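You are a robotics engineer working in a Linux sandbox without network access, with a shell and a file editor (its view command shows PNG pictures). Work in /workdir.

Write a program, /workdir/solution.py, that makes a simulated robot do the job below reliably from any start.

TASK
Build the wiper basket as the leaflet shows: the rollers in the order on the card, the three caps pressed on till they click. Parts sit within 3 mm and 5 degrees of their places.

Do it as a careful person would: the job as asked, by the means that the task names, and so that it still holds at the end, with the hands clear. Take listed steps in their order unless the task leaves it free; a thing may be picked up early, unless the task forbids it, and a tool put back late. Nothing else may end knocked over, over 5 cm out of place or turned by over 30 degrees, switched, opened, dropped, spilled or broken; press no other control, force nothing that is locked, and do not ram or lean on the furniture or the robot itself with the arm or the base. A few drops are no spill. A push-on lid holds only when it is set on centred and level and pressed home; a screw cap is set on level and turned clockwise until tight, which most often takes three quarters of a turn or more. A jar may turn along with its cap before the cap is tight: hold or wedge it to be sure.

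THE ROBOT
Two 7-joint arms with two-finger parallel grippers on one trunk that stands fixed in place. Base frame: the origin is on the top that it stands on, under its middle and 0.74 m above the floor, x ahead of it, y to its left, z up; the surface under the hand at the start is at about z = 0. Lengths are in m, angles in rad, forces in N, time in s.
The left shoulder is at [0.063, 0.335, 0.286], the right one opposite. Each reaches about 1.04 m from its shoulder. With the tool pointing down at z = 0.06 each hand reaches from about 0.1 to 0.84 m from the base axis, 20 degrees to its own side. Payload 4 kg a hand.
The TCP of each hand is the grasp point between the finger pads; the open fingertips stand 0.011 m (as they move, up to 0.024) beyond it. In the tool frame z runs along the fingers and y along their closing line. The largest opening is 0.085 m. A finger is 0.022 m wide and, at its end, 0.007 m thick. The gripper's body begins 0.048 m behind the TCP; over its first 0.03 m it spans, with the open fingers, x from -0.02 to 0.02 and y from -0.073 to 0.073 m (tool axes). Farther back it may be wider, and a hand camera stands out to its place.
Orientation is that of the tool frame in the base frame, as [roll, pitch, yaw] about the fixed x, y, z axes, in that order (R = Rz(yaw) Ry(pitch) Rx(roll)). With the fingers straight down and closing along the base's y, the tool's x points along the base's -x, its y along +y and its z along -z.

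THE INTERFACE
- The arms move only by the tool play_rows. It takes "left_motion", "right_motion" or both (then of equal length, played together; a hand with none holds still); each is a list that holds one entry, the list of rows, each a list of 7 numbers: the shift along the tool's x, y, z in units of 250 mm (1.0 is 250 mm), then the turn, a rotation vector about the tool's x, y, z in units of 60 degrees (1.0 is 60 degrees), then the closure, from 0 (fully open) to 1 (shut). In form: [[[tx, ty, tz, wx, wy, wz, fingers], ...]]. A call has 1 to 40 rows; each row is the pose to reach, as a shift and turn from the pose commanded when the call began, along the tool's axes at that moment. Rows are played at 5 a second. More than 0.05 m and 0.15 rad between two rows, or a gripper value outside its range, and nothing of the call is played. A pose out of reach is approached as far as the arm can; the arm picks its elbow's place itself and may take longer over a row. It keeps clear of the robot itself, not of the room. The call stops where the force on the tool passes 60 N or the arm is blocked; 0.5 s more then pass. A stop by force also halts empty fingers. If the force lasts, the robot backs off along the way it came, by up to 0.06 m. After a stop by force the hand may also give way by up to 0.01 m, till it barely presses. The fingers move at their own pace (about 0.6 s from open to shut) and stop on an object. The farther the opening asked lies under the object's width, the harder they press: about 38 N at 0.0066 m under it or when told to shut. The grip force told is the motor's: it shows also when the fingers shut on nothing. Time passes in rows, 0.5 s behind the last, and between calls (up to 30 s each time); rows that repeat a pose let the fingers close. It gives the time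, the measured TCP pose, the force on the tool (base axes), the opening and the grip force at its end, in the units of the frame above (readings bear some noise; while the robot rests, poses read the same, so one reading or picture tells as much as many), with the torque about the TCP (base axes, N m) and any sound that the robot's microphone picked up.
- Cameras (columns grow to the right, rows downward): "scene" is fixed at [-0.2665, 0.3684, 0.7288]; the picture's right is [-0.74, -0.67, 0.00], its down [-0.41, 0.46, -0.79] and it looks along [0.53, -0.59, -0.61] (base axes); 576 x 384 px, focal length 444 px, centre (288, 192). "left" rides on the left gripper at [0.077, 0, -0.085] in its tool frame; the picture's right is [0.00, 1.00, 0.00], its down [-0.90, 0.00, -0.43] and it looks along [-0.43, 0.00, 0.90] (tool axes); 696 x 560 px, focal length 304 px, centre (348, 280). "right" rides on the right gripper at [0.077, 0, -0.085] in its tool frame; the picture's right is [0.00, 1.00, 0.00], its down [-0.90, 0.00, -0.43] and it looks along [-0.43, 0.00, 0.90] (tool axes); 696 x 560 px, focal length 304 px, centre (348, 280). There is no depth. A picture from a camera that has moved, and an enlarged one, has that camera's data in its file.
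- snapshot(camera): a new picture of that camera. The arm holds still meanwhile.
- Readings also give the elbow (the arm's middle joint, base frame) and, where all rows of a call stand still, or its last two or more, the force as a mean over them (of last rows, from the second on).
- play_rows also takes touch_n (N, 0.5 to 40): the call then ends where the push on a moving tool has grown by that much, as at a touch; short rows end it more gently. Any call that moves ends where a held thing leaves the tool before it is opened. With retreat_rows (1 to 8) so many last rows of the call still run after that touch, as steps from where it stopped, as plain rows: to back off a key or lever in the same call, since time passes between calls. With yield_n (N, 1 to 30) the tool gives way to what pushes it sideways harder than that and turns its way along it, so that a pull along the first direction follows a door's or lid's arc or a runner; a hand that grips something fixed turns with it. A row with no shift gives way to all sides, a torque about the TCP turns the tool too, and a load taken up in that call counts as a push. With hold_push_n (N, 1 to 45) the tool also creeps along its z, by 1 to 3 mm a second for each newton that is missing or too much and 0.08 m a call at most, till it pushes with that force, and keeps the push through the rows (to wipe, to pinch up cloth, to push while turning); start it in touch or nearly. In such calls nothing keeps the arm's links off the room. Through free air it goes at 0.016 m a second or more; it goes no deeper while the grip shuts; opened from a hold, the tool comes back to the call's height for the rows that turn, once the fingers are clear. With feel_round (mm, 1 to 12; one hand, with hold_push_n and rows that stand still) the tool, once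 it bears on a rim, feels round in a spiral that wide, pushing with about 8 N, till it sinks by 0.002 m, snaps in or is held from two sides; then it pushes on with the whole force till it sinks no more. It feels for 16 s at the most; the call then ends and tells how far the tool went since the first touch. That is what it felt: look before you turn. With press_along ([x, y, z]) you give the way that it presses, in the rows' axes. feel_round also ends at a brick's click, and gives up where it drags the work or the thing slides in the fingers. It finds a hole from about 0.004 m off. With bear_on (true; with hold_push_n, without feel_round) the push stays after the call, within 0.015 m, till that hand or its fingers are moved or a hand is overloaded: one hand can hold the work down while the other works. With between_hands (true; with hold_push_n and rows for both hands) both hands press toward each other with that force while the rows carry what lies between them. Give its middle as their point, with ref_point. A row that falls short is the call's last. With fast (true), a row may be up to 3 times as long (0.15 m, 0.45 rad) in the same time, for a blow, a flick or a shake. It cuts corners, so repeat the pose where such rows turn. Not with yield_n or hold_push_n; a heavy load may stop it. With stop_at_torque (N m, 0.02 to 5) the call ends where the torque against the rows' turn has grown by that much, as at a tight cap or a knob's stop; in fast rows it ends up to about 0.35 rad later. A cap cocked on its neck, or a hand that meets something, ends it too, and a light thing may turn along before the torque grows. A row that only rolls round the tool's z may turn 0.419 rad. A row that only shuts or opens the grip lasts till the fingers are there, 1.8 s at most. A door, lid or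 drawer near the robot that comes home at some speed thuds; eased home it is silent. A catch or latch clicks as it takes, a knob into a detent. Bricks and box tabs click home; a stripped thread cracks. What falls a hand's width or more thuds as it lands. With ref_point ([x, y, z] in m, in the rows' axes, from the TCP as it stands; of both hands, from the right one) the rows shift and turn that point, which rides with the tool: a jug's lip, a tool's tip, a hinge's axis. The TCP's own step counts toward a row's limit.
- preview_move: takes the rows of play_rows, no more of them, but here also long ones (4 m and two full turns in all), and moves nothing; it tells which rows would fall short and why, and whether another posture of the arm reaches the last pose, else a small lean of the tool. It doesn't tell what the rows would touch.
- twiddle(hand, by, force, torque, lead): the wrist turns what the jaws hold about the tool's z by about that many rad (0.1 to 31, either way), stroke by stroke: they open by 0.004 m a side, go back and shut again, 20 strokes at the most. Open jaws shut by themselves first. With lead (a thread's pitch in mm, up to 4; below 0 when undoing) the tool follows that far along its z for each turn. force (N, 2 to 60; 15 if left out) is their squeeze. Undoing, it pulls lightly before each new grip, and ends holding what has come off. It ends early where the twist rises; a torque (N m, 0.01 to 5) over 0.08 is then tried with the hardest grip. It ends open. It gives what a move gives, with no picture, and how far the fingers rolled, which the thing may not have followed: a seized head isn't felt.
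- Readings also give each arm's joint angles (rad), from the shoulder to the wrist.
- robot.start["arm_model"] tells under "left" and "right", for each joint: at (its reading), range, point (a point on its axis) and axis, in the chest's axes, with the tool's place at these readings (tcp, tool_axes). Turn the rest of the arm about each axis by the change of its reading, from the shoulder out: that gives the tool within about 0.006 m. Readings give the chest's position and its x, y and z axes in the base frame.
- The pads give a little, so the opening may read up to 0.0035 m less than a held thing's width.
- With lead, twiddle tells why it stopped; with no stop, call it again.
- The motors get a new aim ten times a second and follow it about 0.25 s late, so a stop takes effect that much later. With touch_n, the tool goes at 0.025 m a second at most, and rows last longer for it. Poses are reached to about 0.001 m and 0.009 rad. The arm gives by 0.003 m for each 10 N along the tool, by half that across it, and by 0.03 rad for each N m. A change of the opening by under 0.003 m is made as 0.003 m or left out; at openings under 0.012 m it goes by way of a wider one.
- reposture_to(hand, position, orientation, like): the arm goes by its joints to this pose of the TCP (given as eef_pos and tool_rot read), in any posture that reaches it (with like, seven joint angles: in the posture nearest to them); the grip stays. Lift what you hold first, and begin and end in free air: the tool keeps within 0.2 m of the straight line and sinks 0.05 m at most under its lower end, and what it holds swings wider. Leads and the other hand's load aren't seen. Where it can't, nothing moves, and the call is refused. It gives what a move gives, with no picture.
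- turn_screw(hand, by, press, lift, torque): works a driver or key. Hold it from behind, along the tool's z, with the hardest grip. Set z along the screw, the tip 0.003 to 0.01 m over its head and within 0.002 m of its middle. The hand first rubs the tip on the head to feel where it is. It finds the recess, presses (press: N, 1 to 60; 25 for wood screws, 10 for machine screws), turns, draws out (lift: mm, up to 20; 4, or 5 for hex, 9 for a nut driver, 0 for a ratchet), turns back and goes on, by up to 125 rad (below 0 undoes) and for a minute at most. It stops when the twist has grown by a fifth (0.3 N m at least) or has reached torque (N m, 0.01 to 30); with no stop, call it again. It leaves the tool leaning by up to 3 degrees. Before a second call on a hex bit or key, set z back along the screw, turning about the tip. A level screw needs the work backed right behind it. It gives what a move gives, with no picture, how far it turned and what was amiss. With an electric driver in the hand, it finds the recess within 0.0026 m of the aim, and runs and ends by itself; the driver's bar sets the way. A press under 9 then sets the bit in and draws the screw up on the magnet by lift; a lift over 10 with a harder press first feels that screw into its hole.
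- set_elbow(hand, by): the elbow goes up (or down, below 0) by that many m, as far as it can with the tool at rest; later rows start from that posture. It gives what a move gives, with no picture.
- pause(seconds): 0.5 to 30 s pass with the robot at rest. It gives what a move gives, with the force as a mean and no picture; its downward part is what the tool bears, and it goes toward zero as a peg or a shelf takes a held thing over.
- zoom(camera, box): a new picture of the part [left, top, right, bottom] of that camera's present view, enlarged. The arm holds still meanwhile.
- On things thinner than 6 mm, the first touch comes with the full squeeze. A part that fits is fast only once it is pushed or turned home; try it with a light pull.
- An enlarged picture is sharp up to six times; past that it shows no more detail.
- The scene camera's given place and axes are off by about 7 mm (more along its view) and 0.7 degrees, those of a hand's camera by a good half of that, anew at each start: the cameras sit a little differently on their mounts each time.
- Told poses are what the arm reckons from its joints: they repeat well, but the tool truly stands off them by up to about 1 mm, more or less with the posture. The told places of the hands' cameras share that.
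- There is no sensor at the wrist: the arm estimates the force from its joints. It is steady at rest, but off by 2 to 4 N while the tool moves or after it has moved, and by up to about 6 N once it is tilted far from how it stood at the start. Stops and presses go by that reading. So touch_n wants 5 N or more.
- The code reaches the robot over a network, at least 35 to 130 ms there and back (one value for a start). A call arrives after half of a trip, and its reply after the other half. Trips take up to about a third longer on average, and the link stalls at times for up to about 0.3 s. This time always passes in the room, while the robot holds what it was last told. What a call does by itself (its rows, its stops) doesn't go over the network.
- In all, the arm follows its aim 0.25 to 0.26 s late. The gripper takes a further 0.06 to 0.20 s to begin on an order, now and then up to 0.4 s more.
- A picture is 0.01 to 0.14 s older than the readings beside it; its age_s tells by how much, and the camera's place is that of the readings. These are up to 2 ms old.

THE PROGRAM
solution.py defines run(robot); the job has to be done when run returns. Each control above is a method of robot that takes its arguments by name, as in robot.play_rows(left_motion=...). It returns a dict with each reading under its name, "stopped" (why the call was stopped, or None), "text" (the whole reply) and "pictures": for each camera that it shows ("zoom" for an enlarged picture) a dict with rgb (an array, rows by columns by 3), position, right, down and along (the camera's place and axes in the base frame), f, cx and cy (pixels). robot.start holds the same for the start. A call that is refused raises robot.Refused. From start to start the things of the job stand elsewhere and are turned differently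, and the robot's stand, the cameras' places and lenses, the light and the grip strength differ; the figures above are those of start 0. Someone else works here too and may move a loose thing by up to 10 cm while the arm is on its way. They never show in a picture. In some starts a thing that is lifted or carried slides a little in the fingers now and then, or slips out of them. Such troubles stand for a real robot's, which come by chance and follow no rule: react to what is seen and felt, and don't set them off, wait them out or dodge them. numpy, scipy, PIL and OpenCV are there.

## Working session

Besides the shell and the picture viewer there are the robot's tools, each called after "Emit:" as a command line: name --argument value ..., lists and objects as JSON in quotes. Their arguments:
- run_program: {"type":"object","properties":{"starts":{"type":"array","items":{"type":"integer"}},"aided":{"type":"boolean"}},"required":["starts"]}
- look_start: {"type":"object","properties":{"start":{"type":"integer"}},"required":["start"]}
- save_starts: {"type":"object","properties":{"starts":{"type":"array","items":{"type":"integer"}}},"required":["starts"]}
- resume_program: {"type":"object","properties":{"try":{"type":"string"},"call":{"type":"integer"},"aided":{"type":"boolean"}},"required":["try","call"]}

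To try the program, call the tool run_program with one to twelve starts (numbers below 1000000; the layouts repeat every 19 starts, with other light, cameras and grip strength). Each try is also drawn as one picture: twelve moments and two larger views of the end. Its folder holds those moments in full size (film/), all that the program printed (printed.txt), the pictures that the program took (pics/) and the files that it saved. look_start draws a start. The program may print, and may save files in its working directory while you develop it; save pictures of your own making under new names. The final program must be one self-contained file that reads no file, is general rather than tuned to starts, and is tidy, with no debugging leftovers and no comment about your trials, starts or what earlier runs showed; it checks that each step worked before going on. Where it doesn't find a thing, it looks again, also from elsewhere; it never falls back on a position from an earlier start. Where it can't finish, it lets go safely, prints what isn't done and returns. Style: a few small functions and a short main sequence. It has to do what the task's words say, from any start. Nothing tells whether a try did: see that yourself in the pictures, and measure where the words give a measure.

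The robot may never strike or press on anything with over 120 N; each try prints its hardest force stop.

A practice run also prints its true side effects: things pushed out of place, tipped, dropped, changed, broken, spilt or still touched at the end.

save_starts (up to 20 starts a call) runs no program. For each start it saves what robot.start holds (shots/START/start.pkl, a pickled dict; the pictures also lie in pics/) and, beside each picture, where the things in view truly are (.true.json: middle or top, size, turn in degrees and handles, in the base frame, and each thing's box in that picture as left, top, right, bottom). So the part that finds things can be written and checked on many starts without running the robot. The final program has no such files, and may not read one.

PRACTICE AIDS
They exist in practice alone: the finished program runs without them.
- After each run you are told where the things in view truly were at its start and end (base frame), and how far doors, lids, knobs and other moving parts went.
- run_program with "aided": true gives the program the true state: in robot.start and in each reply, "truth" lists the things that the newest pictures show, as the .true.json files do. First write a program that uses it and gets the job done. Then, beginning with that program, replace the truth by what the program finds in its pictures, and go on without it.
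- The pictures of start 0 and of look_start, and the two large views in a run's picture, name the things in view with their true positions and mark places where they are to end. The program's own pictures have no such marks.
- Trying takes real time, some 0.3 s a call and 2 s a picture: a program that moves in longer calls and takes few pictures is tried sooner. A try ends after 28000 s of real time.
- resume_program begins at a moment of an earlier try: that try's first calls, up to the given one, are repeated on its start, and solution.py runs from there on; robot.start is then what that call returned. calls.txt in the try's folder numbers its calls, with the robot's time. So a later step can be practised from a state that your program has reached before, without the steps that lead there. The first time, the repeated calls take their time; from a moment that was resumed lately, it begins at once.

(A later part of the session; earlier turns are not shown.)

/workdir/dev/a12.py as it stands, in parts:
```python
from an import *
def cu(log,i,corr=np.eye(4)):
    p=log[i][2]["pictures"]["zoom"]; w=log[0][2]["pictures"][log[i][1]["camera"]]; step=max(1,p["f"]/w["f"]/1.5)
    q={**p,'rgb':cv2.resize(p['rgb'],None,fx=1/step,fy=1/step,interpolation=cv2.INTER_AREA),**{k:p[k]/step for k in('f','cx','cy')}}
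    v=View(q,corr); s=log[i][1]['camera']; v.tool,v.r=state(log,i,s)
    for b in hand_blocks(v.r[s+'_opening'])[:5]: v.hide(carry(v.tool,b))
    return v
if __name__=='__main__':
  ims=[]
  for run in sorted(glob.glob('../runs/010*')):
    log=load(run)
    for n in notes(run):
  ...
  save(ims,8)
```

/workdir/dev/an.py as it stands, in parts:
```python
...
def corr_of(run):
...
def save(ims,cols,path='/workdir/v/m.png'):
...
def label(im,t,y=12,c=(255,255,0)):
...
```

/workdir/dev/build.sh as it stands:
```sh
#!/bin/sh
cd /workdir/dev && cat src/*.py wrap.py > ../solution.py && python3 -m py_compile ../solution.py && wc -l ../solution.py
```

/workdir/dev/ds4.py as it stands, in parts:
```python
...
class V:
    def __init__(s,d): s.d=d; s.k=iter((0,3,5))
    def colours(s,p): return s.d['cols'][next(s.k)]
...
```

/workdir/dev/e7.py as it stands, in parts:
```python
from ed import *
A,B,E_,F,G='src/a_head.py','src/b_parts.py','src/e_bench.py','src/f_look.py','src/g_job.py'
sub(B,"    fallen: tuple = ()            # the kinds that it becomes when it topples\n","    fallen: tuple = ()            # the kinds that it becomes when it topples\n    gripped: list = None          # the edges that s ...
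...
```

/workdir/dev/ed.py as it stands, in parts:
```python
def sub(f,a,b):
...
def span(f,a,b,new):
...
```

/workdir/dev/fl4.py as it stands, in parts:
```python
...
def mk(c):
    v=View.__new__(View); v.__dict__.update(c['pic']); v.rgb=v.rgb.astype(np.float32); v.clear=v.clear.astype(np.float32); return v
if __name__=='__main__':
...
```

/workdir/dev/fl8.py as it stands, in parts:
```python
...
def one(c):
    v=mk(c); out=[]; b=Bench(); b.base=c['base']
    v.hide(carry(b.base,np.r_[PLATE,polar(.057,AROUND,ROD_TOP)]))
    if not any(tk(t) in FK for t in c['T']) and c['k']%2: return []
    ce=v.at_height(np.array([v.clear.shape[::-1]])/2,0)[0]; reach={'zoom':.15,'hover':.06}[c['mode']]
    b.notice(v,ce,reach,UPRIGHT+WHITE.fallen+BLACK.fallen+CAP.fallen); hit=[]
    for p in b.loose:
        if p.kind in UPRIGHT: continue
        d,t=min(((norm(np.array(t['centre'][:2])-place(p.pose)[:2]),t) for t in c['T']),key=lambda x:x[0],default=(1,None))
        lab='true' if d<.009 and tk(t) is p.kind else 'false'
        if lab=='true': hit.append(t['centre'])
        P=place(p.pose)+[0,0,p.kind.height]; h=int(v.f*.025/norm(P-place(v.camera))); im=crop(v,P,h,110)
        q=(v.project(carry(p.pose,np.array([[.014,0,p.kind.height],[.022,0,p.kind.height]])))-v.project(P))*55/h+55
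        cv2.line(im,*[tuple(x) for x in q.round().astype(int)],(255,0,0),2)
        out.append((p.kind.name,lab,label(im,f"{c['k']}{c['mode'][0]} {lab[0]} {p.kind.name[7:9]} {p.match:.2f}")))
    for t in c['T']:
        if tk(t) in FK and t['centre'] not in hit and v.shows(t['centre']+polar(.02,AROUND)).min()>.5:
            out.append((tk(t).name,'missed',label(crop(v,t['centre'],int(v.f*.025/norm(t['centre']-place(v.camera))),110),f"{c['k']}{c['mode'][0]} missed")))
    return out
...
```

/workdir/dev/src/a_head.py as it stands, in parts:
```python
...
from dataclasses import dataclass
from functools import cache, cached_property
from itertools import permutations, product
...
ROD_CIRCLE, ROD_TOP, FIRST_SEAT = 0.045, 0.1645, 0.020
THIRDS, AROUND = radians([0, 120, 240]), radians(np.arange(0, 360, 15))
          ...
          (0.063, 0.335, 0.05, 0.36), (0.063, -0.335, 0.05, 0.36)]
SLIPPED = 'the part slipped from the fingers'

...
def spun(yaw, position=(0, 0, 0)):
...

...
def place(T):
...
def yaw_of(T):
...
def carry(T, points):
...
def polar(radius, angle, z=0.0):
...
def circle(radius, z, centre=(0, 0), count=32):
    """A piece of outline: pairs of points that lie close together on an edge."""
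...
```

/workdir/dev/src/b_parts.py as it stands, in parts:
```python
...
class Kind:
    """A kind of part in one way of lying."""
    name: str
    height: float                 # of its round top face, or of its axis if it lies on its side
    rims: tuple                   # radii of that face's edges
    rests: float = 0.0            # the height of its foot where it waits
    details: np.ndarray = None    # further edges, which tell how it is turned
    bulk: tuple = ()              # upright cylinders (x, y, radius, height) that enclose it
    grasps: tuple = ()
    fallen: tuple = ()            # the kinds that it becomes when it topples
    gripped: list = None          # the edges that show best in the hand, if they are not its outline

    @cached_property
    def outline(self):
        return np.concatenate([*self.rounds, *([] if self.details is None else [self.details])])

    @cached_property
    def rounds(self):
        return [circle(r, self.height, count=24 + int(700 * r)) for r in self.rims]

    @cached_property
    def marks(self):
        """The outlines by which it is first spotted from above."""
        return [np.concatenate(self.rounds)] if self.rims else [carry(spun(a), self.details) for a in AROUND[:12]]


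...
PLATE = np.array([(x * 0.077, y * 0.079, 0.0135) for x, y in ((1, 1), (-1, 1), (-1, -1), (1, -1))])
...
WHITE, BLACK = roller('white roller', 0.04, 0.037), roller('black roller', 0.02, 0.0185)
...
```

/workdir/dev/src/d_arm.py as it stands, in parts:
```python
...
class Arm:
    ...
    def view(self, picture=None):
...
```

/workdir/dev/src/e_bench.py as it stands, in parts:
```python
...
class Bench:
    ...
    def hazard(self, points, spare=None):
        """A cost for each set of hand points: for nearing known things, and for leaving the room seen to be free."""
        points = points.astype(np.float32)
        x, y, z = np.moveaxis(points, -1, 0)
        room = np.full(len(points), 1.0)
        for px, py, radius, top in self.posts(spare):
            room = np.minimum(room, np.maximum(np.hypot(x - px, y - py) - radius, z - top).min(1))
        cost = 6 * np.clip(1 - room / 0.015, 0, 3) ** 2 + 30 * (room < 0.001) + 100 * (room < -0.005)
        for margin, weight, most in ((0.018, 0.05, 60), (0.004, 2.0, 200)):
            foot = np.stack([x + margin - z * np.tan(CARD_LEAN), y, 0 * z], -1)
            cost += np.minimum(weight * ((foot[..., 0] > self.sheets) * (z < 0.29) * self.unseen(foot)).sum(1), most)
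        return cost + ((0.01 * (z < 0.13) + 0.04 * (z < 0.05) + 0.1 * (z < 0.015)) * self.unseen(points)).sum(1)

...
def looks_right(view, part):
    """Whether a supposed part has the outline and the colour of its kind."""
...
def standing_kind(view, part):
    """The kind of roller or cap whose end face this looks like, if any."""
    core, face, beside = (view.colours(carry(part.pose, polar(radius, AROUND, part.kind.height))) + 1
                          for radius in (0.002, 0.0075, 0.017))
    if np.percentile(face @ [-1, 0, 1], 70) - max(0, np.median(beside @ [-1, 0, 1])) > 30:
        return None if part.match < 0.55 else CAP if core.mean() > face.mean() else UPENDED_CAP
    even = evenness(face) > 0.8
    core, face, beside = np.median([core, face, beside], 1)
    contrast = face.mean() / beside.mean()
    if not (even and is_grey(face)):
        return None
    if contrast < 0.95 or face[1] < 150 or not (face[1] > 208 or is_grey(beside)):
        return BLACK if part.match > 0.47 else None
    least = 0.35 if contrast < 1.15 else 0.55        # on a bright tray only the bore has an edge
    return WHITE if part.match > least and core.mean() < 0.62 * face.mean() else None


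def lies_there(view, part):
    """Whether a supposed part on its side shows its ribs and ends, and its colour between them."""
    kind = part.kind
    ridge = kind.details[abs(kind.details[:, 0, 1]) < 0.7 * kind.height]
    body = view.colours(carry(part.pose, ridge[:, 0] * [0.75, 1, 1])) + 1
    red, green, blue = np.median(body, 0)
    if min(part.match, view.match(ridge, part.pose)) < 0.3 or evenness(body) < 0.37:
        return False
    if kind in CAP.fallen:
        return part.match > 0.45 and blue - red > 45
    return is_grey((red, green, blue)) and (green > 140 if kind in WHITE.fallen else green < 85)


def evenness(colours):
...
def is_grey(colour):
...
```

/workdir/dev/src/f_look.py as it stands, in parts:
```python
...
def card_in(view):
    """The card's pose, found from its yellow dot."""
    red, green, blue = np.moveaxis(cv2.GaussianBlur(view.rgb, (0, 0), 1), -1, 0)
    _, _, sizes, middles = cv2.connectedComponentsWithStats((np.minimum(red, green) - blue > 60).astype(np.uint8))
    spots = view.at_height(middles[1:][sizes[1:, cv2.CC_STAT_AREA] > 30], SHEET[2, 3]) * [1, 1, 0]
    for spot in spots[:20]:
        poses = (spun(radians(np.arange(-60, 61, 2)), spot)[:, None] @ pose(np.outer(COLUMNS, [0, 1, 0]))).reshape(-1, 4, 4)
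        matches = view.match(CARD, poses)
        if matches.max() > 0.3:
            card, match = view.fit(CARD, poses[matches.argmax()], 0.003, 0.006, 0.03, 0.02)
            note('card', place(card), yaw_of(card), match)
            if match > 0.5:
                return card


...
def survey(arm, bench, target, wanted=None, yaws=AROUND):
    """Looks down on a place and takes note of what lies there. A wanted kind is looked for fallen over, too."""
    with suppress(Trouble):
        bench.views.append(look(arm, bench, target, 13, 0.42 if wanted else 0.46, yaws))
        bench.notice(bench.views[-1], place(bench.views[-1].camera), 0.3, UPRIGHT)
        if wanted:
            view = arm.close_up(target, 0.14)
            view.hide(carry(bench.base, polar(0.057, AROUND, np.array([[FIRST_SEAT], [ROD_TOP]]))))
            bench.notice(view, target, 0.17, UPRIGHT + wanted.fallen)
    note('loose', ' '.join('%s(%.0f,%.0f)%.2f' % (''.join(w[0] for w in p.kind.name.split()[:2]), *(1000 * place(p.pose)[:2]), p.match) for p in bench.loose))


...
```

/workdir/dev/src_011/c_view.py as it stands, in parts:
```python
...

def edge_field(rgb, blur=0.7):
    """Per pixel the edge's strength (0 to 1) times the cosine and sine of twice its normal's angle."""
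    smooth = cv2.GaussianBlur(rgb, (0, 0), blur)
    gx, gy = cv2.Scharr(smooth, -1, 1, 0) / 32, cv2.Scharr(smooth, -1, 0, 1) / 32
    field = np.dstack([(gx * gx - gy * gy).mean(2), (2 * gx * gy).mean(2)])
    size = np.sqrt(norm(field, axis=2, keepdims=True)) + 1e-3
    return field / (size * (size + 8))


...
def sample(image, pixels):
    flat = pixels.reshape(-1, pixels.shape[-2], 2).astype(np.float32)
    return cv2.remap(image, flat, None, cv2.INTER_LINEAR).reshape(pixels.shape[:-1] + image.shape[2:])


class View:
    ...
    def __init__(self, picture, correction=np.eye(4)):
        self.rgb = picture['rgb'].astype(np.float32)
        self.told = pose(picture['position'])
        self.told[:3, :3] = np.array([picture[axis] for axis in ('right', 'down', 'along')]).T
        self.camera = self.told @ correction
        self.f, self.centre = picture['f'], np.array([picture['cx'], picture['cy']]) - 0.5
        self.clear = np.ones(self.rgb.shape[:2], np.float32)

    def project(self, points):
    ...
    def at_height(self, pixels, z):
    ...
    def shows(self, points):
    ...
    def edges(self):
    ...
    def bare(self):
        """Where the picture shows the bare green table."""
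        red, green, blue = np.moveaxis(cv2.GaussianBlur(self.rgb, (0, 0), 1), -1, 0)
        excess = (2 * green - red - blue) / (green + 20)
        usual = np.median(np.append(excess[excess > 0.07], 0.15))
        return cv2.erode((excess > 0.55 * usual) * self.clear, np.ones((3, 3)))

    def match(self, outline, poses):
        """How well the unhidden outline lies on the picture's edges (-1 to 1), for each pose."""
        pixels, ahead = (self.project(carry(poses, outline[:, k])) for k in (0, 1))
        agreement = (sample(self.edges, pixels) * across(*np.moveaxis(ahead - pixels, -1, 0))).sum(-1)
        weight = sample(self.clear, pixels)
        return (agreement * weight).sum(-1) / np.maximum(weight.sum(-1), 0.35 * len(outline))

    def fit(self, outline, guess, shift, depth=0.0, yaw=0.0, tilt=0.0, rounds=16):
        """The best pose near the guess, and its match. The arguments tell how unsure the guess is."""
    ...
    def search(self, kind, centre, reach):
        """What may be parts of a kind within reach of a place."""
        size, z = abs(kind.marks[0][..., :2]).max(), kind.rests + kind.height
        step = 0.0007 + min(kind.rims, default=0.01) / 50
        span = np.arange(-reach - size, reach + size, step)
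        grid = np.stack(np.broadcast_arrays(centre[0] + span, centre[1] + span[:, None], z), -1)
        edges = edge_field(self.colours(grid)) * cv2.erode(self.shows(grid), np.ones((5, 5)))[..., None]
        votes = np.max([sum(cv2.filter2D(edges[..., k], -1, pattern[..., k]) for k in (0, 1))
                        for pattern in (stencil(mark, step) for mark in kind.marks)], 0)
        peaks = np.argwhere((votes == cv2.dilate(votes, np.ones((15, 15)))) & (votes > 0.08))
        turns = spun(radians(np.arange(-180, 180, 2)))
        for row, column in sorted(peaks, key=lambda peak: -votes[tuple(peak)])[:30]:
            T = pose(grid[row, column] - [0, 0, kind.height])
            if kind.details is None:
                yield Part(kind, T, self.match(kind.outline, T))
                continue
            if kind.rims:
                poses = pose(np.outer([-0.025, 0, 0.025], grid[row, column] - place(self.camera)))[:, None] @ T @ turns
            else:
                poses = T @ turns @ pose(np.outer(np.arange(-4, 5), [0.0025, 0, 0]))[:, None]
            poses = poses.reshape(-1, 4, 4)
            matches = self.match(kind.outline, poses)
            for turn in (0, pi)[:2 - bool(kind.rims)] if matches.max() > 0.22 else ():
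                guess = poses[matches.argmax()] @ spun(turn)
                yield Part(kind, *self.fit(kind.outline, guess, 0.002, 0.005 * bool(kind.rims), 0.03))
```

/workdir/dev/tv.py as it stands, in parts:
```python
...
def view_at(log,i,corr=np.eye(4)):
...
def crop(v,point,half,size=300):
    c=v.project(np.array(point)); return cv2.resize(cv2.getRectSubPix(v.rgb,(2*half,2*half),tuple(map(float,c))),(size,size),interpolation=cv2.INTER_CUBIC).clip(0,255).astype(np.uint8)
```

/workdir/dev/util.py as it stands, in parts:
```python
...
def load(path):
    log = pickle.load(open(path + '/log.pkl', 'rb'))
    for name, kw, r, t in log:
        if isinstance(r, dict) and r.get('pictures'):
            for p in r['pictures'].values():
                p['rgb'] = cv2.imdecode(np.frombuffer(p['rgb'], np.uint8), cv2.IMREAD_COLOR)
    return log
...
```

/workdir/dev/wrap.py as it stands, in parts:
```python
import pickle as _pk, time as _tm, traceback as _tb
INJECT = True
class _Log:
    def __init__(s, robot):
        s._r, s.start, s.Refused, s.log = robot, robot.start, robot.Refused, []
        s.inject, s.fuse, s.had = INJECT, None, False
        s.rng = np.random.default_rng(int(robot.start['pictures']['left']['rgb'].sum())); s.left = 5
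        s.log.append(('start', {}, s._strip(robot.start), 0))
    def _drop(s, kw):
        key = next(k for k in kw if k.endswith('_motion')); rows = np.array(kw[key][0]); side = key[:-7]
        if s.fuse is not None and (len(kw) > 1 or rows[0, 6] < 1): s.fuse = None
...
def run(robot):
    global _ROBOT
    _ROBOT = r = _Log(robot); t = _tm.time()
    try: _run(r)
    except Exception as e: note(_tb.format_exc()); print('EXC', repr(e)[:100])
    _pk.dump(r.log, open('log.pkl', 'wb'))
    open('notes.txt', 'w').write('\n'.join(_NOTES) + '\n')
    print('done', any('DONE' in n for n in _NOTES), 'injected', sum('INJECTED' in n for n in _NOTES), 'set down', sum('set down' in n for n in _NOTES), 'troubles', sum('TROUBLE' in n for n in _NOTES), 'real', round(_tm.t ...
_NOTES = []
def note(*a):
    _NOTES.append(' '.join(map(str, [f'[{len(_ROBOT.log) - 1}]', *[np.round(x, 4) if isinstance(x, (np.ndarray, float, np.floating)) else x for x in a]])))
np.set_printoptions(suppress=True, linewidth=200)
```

View /workdir/v/m.png

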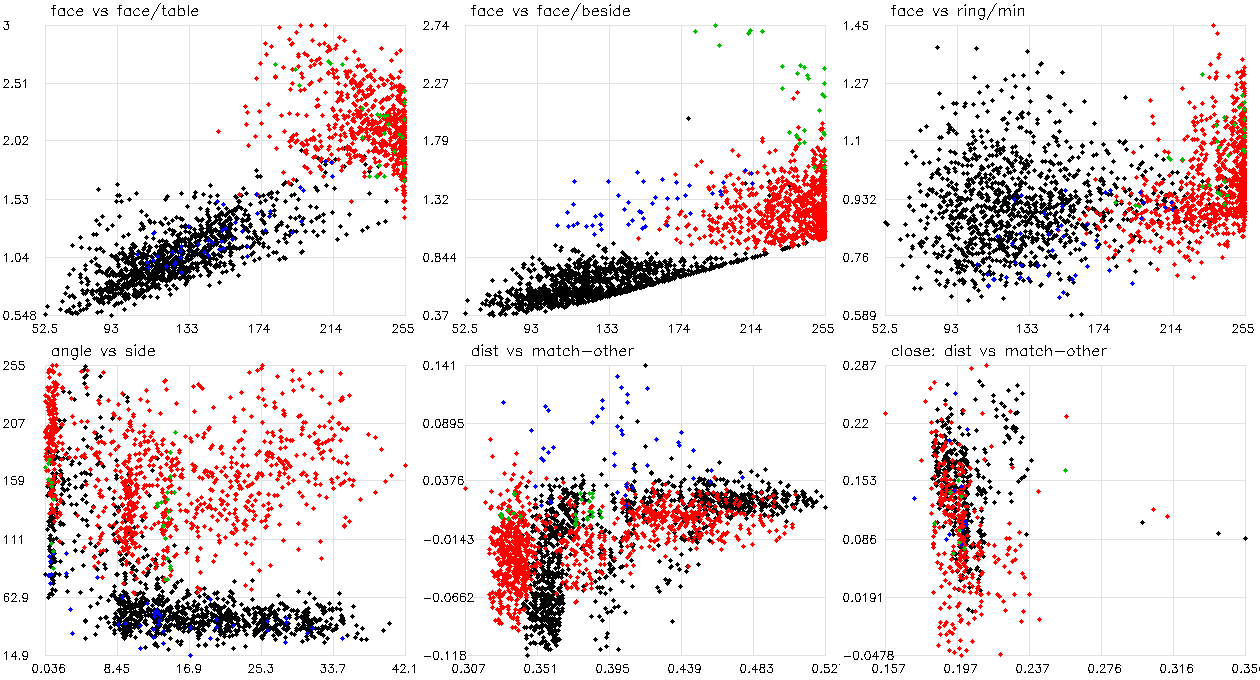

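```bash
cd /workdir/dev; cat > wbk3.py <<'E'
from a12 import *
D=pickle.load(open('wbk.pkl','rb'))
for d in D:
    M=np.median(d['prof'],1)+1; d.update(f=M[1],b=M[6],c=M[1].mean()/M[6].mean(),t=M[1].mean()/d['tab'].mean(),g=is_grey(M[6]),hi=M[1].mean()/np.percentile(d['prof'][6].mean(1),25))
F=[d for d in D if d['mode'][:2]!='cc']
def ev(name,rule,show=False):
    E=[d for d in F if rule(d)!=d['white']]; print(name,'white as black',sum(d['white'] for d in E),'black as white',sum(not d['white'] for d in E)); return E
ev('old',lambda d: not(d['c']<.95 or d['f'][1]<150 or not(d['f'][1]>208 or d['g'])))
for a in (.88,.9,.92,.95): ev(f'grey {a}',lambda d: d['f'][1]>150 and d['c']>(a if d['g'] else 1.68) or d['f'][1]>245)
for a in (.88,.9,.92): ev(f'bare {a}',lambda d: d['f'][1]>150 and d['c']>(a if d['bare']<.25 else 1.68) or d['f'][1]>245)
E=ev('x',lambda d: d['f'][1]>150 and d['c']>(.91 if d['g'] else 1.68) or d['f'][1]>240)
for d in E: print(d['run'],d['i'],d['mode'],d['white'],d['f'].round(),d['b'].round(),'c %.2f t %.2f bare %.1f ang %.0f side %.0f'%(d['c'],d['t'],d['bare'],d['ang'],d['side'].mean()))
print('tray white low',sorted((round(d['c'],2),round(d['t'],1)) for d in F if d['white'] and d['g'])[:10].__repr__().replace('np.float32',''))
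print('tray black high',sorted((round(d['c'],2),round(d['t'],1)) for d in F if not d['white'] and d['g'])[-10:].__repr__().replace('np.float32',''))
E
python3 wbk3.py | sed -E 's/\(([0-9.]+)\)/\1/g'
```

```text
old white as black 11 black as white 10
grey 0.88 white as black 0 black as white 12
grey 0.9 white as black 0 black as white 11
grey 0.92 white as black 2 black as white 7
grey 0.95 white as black 8 black as white 4
bare 0.88 white as black 0 black as white 12
bare 0.9 white as black 0 black as white 11
bare 0.92 white as black 2 black as white 7
x white as black 1 black as white 10
009_start52 114 cs False [229. 233. 237.] [255. 256. 256.] c 0.91 t 1.90 bare 0.0 ang 13 side 59
009_start52 213 cs False [232. 236. 241.] [255. 256. 256.] c 0.92 t 1.77 bare 0.0 ang 13 side 61
011_start83 66 cz True [232. 222. 212.] [251. 244. 241.] c 0.91 t 2.22 bare 0.0 ang 9 side 104
011_start83 342 ls False [230. 223. 221.] [166. 172. 161.] c 1.35 t 1.40 bare 0.4 ang 12 side 86
16_start106 33 ls False [248. 242. 246.] [256. 256. 256.] c 0.96 t 1.35 bare 0.0 ang 8 side 176
16_start176 243 ls False [242. 244. 237.] [256. 256. 256.] c 0.94 t 1.81 bare 0.0 ang 13 side 88
16_start177 158 ls False [227. 233. 241.] [255. 255. 255.] c 0.92 t 1.83 bare 0.0 ang 12 side 89
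016_start84 33 ls False [256. 232. 218.] [256. 256. 255.] c 0.92 t 1.30 bare 0.0 ang 12 side 98
016_start84 33 ls False [256. 240. 226.] [256. 256. 256.] c 0.94 t 1.33 bare 0.0 ang 6 side 194
016_start84 193 ls False [256. 247. 233.] [256. 256. 256.] c 0.96 t 1.52 bare 0.0 ang 8 side 132
017_start89 222 ls False [184. 177. 176.] [85. 90. 97.] c 1.99 t 1.58 bare 0.3 ang 35 side 31
tray white low [(0.91, 2.2), (0.92, 2.2), (0.92, 2.8), (0.93, 2.2), (0.93, 2.8), (0.94, 2.4), (0.94, 2.5), (0.95, 2.2), (0.95, 2.5), (0.95, 2.5)]
tray black high [(0.92, 1.8), (0.94, 0.9), (0.94, 1.0), (0.94, 1.3), (0.94, 1.8), (0.96, 0.9), (0.96, 1.3), (0.96, 1.5), (1.35, 1.4), (1.99, 1.6)]
```

```bash
cd /workdir/dev; cat > v2.py <<'E'
from a12 import *
run='../runs/017_start89'; log=load(run); corr,base=corr_of(run); P=np.array([.151,-.263,0]); K=BLACK.fallen[0]
for i in range(345,460):
    if log[i][0] in('zoom','snapshot'):
        v=cu(log,i,corr) if log[i][0]=='zoom' else view_at(log,i,corr)
        if v.shows(P+polar(.017,AROUND,.012)).min()<1: continue
        ray=place(v.camera)-P; ce=v.at_height(np.array([v.clear.shape[::-1]])/2,0)[0]
        for p in v.search(K,P,.02):
            ridge=K.details[abs(K.details[:,0,1])<.7*K.height]; body=v.colours(carry(p.pose,ridge[:,0]*[.75,1,1]))+1
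            if p.match>.2: print(i,log[i][0],'ang %.0f off %.2f'%(np.degrees(np.arccos(ray[2]/norm(ray))),norm((ce-P)[:2])),place(p.pose),'yaw %.0f m %.2f ridge %.2f even %.2f'%(np.degrees(yaw_of(p.pose)),p.match,v.match(ridge,p.pose),evenness(body)),np.median(body,0).round(),looks_right(v,p))
E
python3 v2.py
```

```text
347 snapshot ang 25 off 0.22 [ 0.154 -0.262  0.004] yaw 175 m 0.34 ridge 0.31 even 0.41 [70. 69. 68.] True
347 snapshot ang 25 off 0.22 [ 0.154 -0.262  0.004] yaw -5 m 0.34 ridge 0.31 even 0.41 [70. 69. 68.] True
347 snapshot ang 25 off 0.22 [ 0.154 -0.262  0.004] yaw 175 m 0.34 ridge 0.31 even 0.42 [70. 69. 68.] True
347 snapshot ang 25 off 0.22 [ 0.154 -0.262  0.004] yaw -5 m 0.34 ridge 0.30 even 0.42 [70. 69. 68.] True
354 snapshot ang 41 off 0.31 [ 0.155 -0.266  0.004] yaw -165 m 0.28 ridge 0.19 even 0.59 [121. 119. 117.] False
354 snapshot ang 41 off 0.31 [ 0.155 -0.266  0.004] yaw 15 m 0.28 ridge 0.19 even 0.59 [121. 119. 117.] False
354 snapshot ang 41 off 0.31 [ 0.153 -0.259  0.004] yaw 78 m 0.30 ridge 0.05 even 0.53 [107. 103. 101.] False
354 snapshot ang 41 off 0.31 [ 0.153 -0.259  0.004] yaw -102 m 0.30 ridge 0.05 even 0.53 [107. 102. 101.] False
357 snapshot ang 22 off 0.13 [ 0.151 -0.261  0.004] yaw 83 m 0.28 ridge 0.09 even 0.49 [63. 59. 58.] False
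357 snapshot ang 22 off 0.13 [ 0.151 -0.261  0.004] yaw -96 m 0.28 ridge 0.09 even 0.49 [63. 59. 58.] False
357 snapshot ang 22 off 0.13 [ 0.152 -0.261  0.004] yaw 82 m 0.28 ridge 0.09 even 0.50 [60. 58. 58.] False
357 snapshot ang 22 off 0.13 [ 0.152 -0.261  0.004] yaw -98 m 0.28 ridge 0.09 even 0.50 [60. 58. 58.] False
358 zoom ang 22 off 0.03 [ 0.151 -0.26   0.004] yaw 84 m 0.36 ridge 0.28 even 0.53 [62. 58. 58.] False
358 zoom ang 22 off 0.03 [ 0.151 -0.26   0.004] yaw -96 m 0.36 ridge 0.28 even 0.53 [62. 58. 58.] False
358 zoom ang 22 off 0.03 [ 0.151 -0.26   0.004] yaw 84 m 0.36 ridge 0.28 even 0.53 [62. 58. 58.] False
358 zoom ang 22 off 0.03 [ 0.151 -0.26   0.004] yaw -96 m 0.36 ridge 0.28 even 0.52 [62. 58. 58.] False
396 snapshot ang 45 off 0.41 [ 0.151 -0.259  0.004] yaw 82 m 0.43 ridge 0.15 even 0.50 [104.  99.  99.] False
396 snapshot ang 45 off 0.41 [ 0.151 -0.259  0.004] yaw -98 m 0.43 ridge 0.15 even 0.50 [104.  99.  99.] False
396 snapshot ang 45 off 0.41 [ 0.151 -0.259  0.004] yaw 81 m 0.43 ridge 0.15 even 0.50 [103.  98.  98.] False
396 snapshot ang 45 off 0.41 [ 0.151 -0.259  0.004] yaw -99 m 0.43 ridge 0.15 even 0.50 [103.  98.  98.] False
396 snapshot ang 45 off 0.41 [ 0.153 -0.238  0.004] yaw 88 m 0.23 ridge 0.34 even 0.35 [30. 32. 30.] False
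396 snapshot ang 45 off 0.41 [ 0.153 -0.238  0.004] yaw -92 m 0.23 ridge 0.34 even 0.35 [30. 32. 30.] False
399 snapshot ang 51 off 0.48 [ 0.152 -0.258  0.004] yaw 82 m 0.43 ridge 0.15 even 0.51 [95. 90. 91.] False
399 snapshot ang 51 off 0.48 [ 0.152 -0.258  0.004] yaw -98 m 0.43 ridge 0.15 even 0.51 [95. 90. 91.] False
399 snapshot ang 51 off 0.48 [ 0.152 -0.258  0.004] yaw -102 m 0.41 ridge 0.12 even 0.53 [93. 90. 89.] False
399 snapshot ang 51 off 0.48 [ 0.152 -0.258  0.004] yaw 78 m 0.41 ridge 0.12 even 0.53 [93. 90. 89.] False
404 snapshot ang 28 off 0.30 [ 0.151 -0.265  0.004] yaw 83 m 0.45 ridge 0.36 even 0.53 [72. 68. 69.] True
404 snapshot ang 28 off 0.30 [ 0.151 -0.265  0.004] yaw -97 m 0.44 ridge 0.36 even 0.53 [72. 69. 70.] True
407 snapshot ang 33 off 0.35 [ 0.154 -0.265  0.004] yaw 81 m 0.27 ridge 0.33 even 0.52 [68. 65. 65.] False
407 snapshot ang 33 off 0.35 [ 0.154 -0.265  0.004] yaw -99 m 0.26 ridge 0.33 even 0.52 [68. 65. 65.] False
407 snapshot ang 33 off 0.35 [ 0.154 -0.264  0.004] yaw -17 m 0.28 ridge 0.14 even 0.47 [71. 68. 68.] False
407 snapshot ang 33 off 0.35 [ 0.154 -0.264  0.004] yaw 163 m 0.28 ridge 0.14 even 0.48 [71. 67. 67.] False
419 snapshot ang 39 off 0.32 [ 0.152 -0.259  0.004] yaw -96 m 0.39 ridge 0.15 even 0.62 [89. 86. 87.] False
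419 snapshot ang 39 off 0.32 [ 0.152 -0.259  0.004] yaw 85 m 0.39 ridge 0.14 even 0.63 [88. 85. 85.] False
419 snapshot ang 39 off 0.32 [ 0.151 -0.259  0.004] yaw 80 m 0.39 ridge 0.14 even 0.59 [86. 84. 82.] False
419 snapshot ang 39 off 0.32 [ 0.151 -0.259  0.004] yaw -99 m 0.39 ridge 0.14 even 0.59 [86. 84. 83.] False
425 snapshot ang 18 off 0.15 [ 0.152 -0.261  0.004] yaw 172 m 0.33 ridge 0.43 even 0.48 [71. 68. 68.] True
425 snapshot ang 18 off 0.15 [ 0.152 -0.261  0.004] yaw -8 m 0.33 ridge 0.43 even 0.48 [71. 68. 68.] True
426 zoom ang 18 off 0.14 [ 0.151 -0.26   0.004] yaw 84 m 0.34 ridge 0.29 even 0.53 [57. 53. 54.] False
426 zoom ang 18 off 0.14 [ 0.151 -0.26   0.004] yaw -96 m 0.34 ridge 0.29 even 0.53 [57. 54. 54.] False
426 zoom ang 18 off 0.14 [ 0.151 -0.26   0.004] yaw 85 m 0.34 ridge 0.28 even 0.52 [58. 54. 53.] False
426 zoom ang 18 off 0.14 [ 0.151 -0.26   0.004] yaw -95 m 0.34 ridge 0.29 even 0.51 [59. 55. 54.] False
428 snapshot ang 38 off 0.35 [ 0.156 -0.263  0.004] yaw -167 m 0.28 ridge 0.21 even 0.55 [86. 82. 81.] False
428 snapshot ang 38 off 0.35 [ 0.156 -0.263  0.004] yaw 13 m 0.28 ridge 0.21 even 0.54 [87. 83. 82.] False
428 snapshot ang 38 off 0.35 [ 0.156 -0.263  0.004] yaw -166 m 0.29 ridge 0.20 even 0.56 [84. 80. 80.] False
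428 snapshot ang 38 off 0.35 [ 0.156 -0.263  0.004] yaw 15 m 0.29 ridge 0.20 even 0.56 [83. 80. 81.] False
436 snapshot ang 19 off 0.23 [ 0.152 -0.263  0.004] yaw -9 m 0.33 ridge 0.28 even 0.42 [64. 60. 60.] False
436 snapshot ang 19 off 0.23 [ 0.152 -0.263  0.004] yaw 171 m 0.33 ridge 0.28 even 0.42 [64. 60. 60.] False
440 snapshot ang 38 off 0.37 [ 0.156 -0.264  0.004] yaw 175 m 0.25 ridge 0.21 even 0.42 [73. 69. 69.] False
440 snapshot ang 38 off 0.37 [ 0.156 -0.264  0.004] yaw -5 m 0.25 ridge 0.21 even 0.42 [73. 69. 68.] FalseTraceback (most recent call last):
  File "/workdir/dev/v2.py", line 4, in <module>
    if log[i][0] in('zoom','snapshot'):
       ~~~^^^
IndexError: list index out of range
```

```bash
cd /workdir/dev; cat ../runs/01[67]_*/notes.txt | grep -E " press " | awk '{print $2,$3, ($0 ~ /snap/)}' | cut -c1-14 | sort | uniq -c; cat > e8.py <<'E'
from ed import *
A,B,C,E_,F,G='src/a_head.py','src/b_parts.py','src/c_view.py','src/e_bench.py','src/f_look.py','src/g_job.py'
span(E_,"    if contrast < 0.95 or face[1] < 150","    least = 0.35",'''    limit = 1.68 if not is_grey(beside) else 0.97 if beside.min() > 253 else 0.89    # on the table, or on a tray
    if face[1] < 150 or (contrast < limit and face[1] < 248):
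        return BLACK if part.match > 0.47 else None
''')
sub(C,"            for turn in (0, pi)[:2 - bool(kind.rims)] if matches.max() > 0.22 else ():\n                guess = poses[matches.argmax()] @ spun(turn)",
"            for quarter in range(1 if kind.rims else 4) if matches.max() > 0.22 else ():\n                guess = poses[matches.argmax()] @ spun(quarter * pi / 2)")
sub(A,"cache, cached_property","cache, cached_property, lru_cache")
sub(C,"def edge_field(rgb, blur=0.7):",'''def blurred(rgb, blur):
    return cv2.GaussianBlur(np.float32(rgb), (0, 0), blur)


def edge_field(rgb):''')
sub(C,"    smooth = cv2.GaussianBlur(rgb, (0, 0), blur)\n","    smooth = blurred(rgb, 0.7)\n")
sub(C,"    return cv2.remap(image, flat, None, cv2.INTER_LINEAR).reshape(","    return np.float32(cv2.remap(image, flat, None, cv2.INTER_LINEAR)).reshape(")
sub(C,"picture['rgb'].astype(np.float32)","np.ascontiguousarray(picture['rgb'])")
sub(C,"self.rgb.shape[:2], np.float32)","self.rgb.shape[:2], np.uint8)")
sub(C,"    @cached_property\n    def edges(self):","    @lru_cache(maxsize=1)\n    def edges(self):")
sub(C,"sample(self.edges, pixels)","sample(self.edges(), pixels)")
sub(C,"np.moveaxis(cv2.GaussianBlur(self.rgb, (0, 0), 1), -1, 0)","cv2.split(blurred(self.rgb, 1))")
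sub(F,"np.moveaxis(cv2.GaussianBlur(view.rgb, (0, 0), 1), -1, 0)","cv2.split(blurred(view.rgb, 1))")
sub('wrap.py',"s._r, s.start, s.Refused, s.log = robot, robot.start, robot.Refused, []","s._r, s.start, s.Refused, s.log = robot, robot.start, robot.Refused, _Disk()")
sub('wrap.py',"class _Log:","""class _Disk(list):
    f = None
    def append(s, e):
        s.f = s.f or open('log.pkl', 'wb'); _pk.dump(e, s.f); s.f.flush(); list.append(s, (e[0], 0, 0, e[3]))
class _Log:""")
sub('wrap.py',"    _pk.dump(r.log, open('log.pkl', 'wb'))\n    open('notes.txt', 'w').write('\\n'.join(_NOTES) + '\\n')\n","")
sub('wrap.py',"np.set_printoptions","    open('notes.txt', 'a').write(_NOTES[-1] + '\\n')\nnp.set_printoptions")
sub('wrap.py',"'real', round(_tm.time() - t), 'in calls', round(sum(l[3] for l in r.log)), 'pics', sum(l[0] in ('snapshot', 'zoom') for l in r.log))","'MB', __import__('resource').getrusage(0).ru_maxrss // 1024)")
sub('util.py',"    log = pickle.load(open(path + '/log.pkl', 'rb'))\n","""    f = open(path + '/log.pkl', 'rb'); log = pickle.load(f)
    if isinstance(log, tuple):
        log = [log]
        while f.peek(1): log.append(pickle.load(f))
""")
sub('fl4.py',"v.rgb=v.rgb.astype(np.float32); v.clear=v.clear.astype(np.float32); ","")
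sub('fl8.py',"np.r_[PLATE,polar(.057,AROUND,ROD_TOP)]","polar(0.057, AROUND, np.array([[FIRST_SEAT], [ROD_TOP]]))")
sub('tv.py',"cv2.getRectSubPix(v.rgb,","cv2.getRectSubPix(np.float32(v.rgb),")
E
python3 e8.py; ./build.sh; sed -i 's/range(345,460)/(358,426)/' v2.py; python3 v2.py; time python3 fl8.py
```

```text
     26 press 30 0
     16 press 30 1
     26 press 45 1
1085 ../solution.py
358 zoom ang 22 off 0.03 [ 0.151 -0.26   0.004] yaw 84 m 0.36 ridge 0.28 even 0.53 [62. 58. 58.] False
358 zoom ang 22 off 0.03 [ 0.151 -0.26   0.004] yaw -96 m 0.36 ridge 0.28 even 0.53 [62. 58. 58.] False
358 zoom ang 22 off 0.03 [ 0.151 -0.26   0.004] yaw 84 m 0.36 ridge 0.28 even 0.53 [62. 58. 58.] False
358 zoom ang 22 off 0.03 [ 0.151 -0.26   0.004] yaw -96 m 0.36 ridge 0.28 even 0.53 [62. 58. 58.] False
426 zoom ang 18 off 0.14 [ 0.151 -0.26   0.004] yaw 84 m 0.34 ridge 0.29 even 0.53 [57. 53. 54.] False
426 zoom ang 18 off 0.14 [ 0.151 -0.26   0.004] yaw -96 m 0.34 ridge 0.29 even 0.53 [57. 54. 54.] False
426 zoom ang 18 off 0.14 [ 0.151 -0.26   0.004] yaw 85 m 0.34 ridge 0.28 even 0.51 [58. 54. 53.] False
426 zoom ang 18 off 0.14 [ 0.151 -0.26   0.004] yaw -95 m 0.34 ridge 0.29 even 0.51 [59. 55. 54.] False
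[(('fallen black roller', 'false'), 1), (('fallen black roller', 'missed'), 1), (('fallen black roller', 'true'), 15), (('fallen cap', 'true'), 14), (('fallen white roller', 'false'), 1), (('fallen white roller', 'missed'), 4), (('fallen white roller', 'true'), 27), (('upended cap', 'missed'), 1), (('upended cap', 'true'), 3)]
real	8m52.383s
user	17m20.700s
sys	0m8.372s
```

View /workdir/v/m.png

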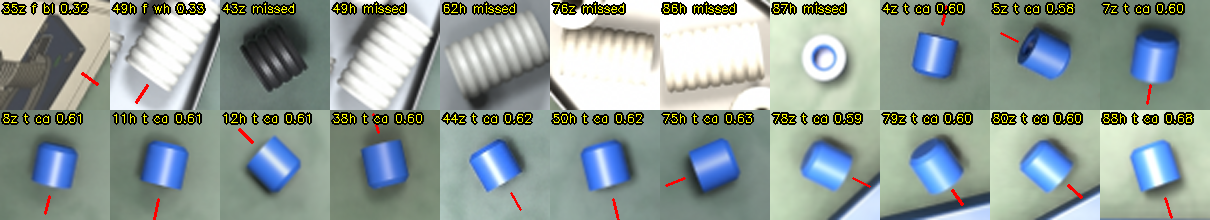

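```bash
cd /workdir/dev; cat > v3.py <<'E'
from a12 import *
run='../runs/017_start89'; log=load(run); corr,base=corr_of(run); P=np.array([.151,-.262,.012]); K=BLACK.fallen[0]; ims=[]
for i in (358,426):
    v=cu(log,i,corr); h=int(v.f*.02/norm(P-place(v.camera)))
    for y in (84,174):
        T,m=v.fit(K.outline,spun(radians(y),[.151,-.261,.004]),.002,0,.03); im=crop(v,P,h,300); im=(255*(im/255)**.6).astype(np.uint8)
        for p in (v.project(carry(T,K.outline[:,0]))-v.project(P))*150/h+150: cv2.circle(im,tuple(p.round().astype(int)),2,(255,0,0),-1)
        ims.append(label(im,f'{i} {y} {m:.2f}'))
save(ims,4)
E
python3 v3.py
```

```text
(no output)
```

View /workdir/v/m.png

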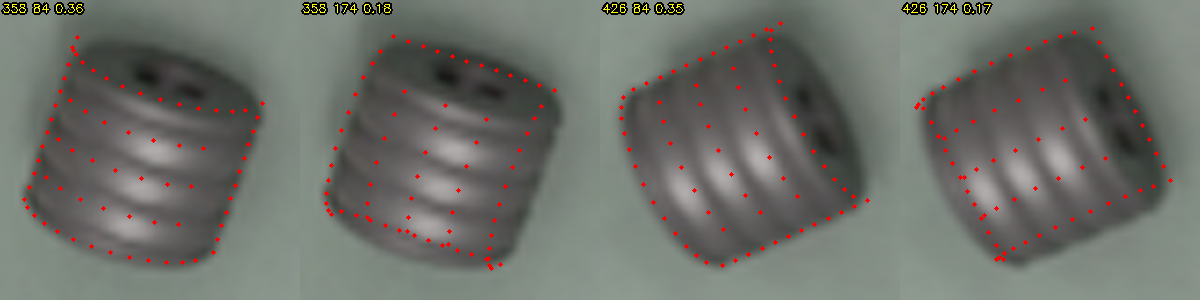

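```bash
cd /workdir/dev; cat > e9.py <<'E'
from ed import *
C,E_='src/c_view.py','src/e_bench.py'
sub(C,"            for quarter in range(1 if kind.rims else 4) if matches.max() > 0.22 else ():\n                guess = poses[matches.argmax()] @ spun(quarter * pi / 2)",
"            for turn in (0, pi)[:1 if kind.rims else 2] if matches.max() > 0.22 else ():\n                guess = poses[matches.argmax()] @ spun(turn)")
sub(E_,"    if min(part.match, view.match(ridge, part.pose)) < 0.3 or evenness(body) < 0.37:","    if part.match < 0.28 or view.match(ridge, part.pose) < 0.23 or evenness(body) < 0.37:")
span(E_,"    core, face, beside = (view.colours(","        return None if part.match < 0.55",'''    core, bore, face, beside = (view.colours(carry(part.pose, polar(radius, AROUND, part.kind.height))) + 1
                                for radius in (0.002, 0.004, 0.0075, 0.017))
    if np.percentile([bore @ BLUE, face @ BLUE], 70, axis=1).max() > 30 + max(0, np.median(beside @ BLUE)):
''')
sub(E_,"    red, green, blue = np.median(body, 0)\n","    colour = np.median(body, 0)\n")
sub(E_,"blue - red > 45\n    return is_grey((red, green, blue)) and (green > 140 if kind in WHITE.fallen else green < 85)","colour @ BLUE > 45\n    return is_grey(colour) and (colour[1] > 125 if kind in WHITE.fallen else colour[1] < 85)")
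sub('src/a_head.py',"SLIPPED = ","BLUE = np.array([-1, 0, 1])\nSLIPPED = ")
E
python3 e9.py; ./build.sh; time python3 fl8.py; sed -i "s/s.k=iter((0,3,5))/s.k=iter((0,1,3,5))/" ds4.py; grep -n "cols" ds.py | head -3
```

```text
1086 ../solution.py
[(('fallen black roller', 'false'), 1), (('fallen black roller', 'missed'), 1), (('fallen black roller', 'true'), 15), (('fallen cap', 'true'), 14), (('fallen white roller', 'false'), 2), (('fallen white roller', 'missed'), 3), (('fallen white roller', 'true'), 28), (('upended cap', 'true'), 4)]
21:                cols=[v.colours(carry(p.pose,polar(r,AROUND,kind.height))) for r in (0.002,0.0035,0.0065,0.008,0.0095,0.017)]
24:                out.append(dict(s=s,i=i,mode=mode,kind=kind.name,lab=lab,match=p.match,ms=ms,cols=np.array(cols),pos=place(p.pose),off=np.degrees(np.arccos(-ray[2]/norm(ray))),im=crop(v,place(p.pose)+[0,0,kind.height],20,80)))
real	4m54.045s
user	9m30.136s
sys	0m7.561s
```

View /workdir/v/m.png

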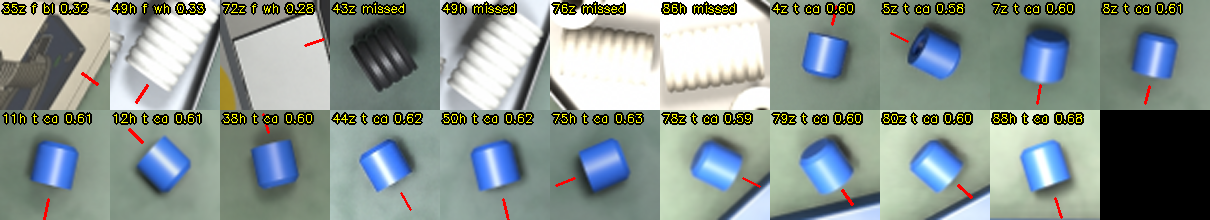

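```bash
cd /workdir/dev; python3 ds4.py | sed "s/'//g"; python3 wbk.py | sed 's/np.True_/T/g; s/np.False_/F/g' | tr ')' '\n' | grep -v "'cc" | tr '\n' ')' | cut -c1-1200; sed -i 's/^INJECT = True/INJECT = False/' wrap.py; ./build.sh
```

```text
[((b, h, false, True), 11), ((b, h, other:s, True), 1), ((b, h, other:w, True), 3), ((b, h, true, True), 263), ((b, s, false, True), 60), ((b, s, other:s, True), 14), ((b, s, other:w, True), 2), ((b, s, true, False), 1), ((b, s, true, True), 210), ((c, h, false, True), 18), ((c, h, other:c, True), 2), ((c, h, true, True), 24), ((c, s, false, True), 75), ((c, s, true, False), 4), ((c, s, true, True), 111), ((w, h, false, True), 4), ((w, h, other:s, True), 30), ((w, h, true, False), 9), ((w, h, true, True), 364), ((w, s, false, True), 13), ((w, s, other:s, True), 50), ((w, s, true, False), 9), ((w, s, true, True), 154)]
70
, 55), 87), 151), 66), 7), 5), ((False, 'cs', F, False), 3), ((False, 'cs', F, True), 207), ((False, 'cz', F, True), 330), ((False, 'cz', T, True), 13), ((False, 'ls', F, False), 4), ((False, 'ls', F, True), 464), ((False, 'ls', T, True), 18), ((False, 'lz', F, True), 78), ((False, 'lz', T, True), 13), 28), 124), 1), 75), 104), 1), 7), ((True, 'cs', F, True), 226), ((True, 'cz', F, False), 3), ((True, 'cz', F, True), 284), ((True, 'cz', T, True), 10), ((True, 'ls', F, False), 3), ((True, 'ls', F, True), 369), ((True, 'ls', T, True), 9), ((True, 'lz', F, False), 1), ((True, 'lz', F, True), 72), ((True, 'lz', T, True), 10)])
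1086 ../solution.py
```

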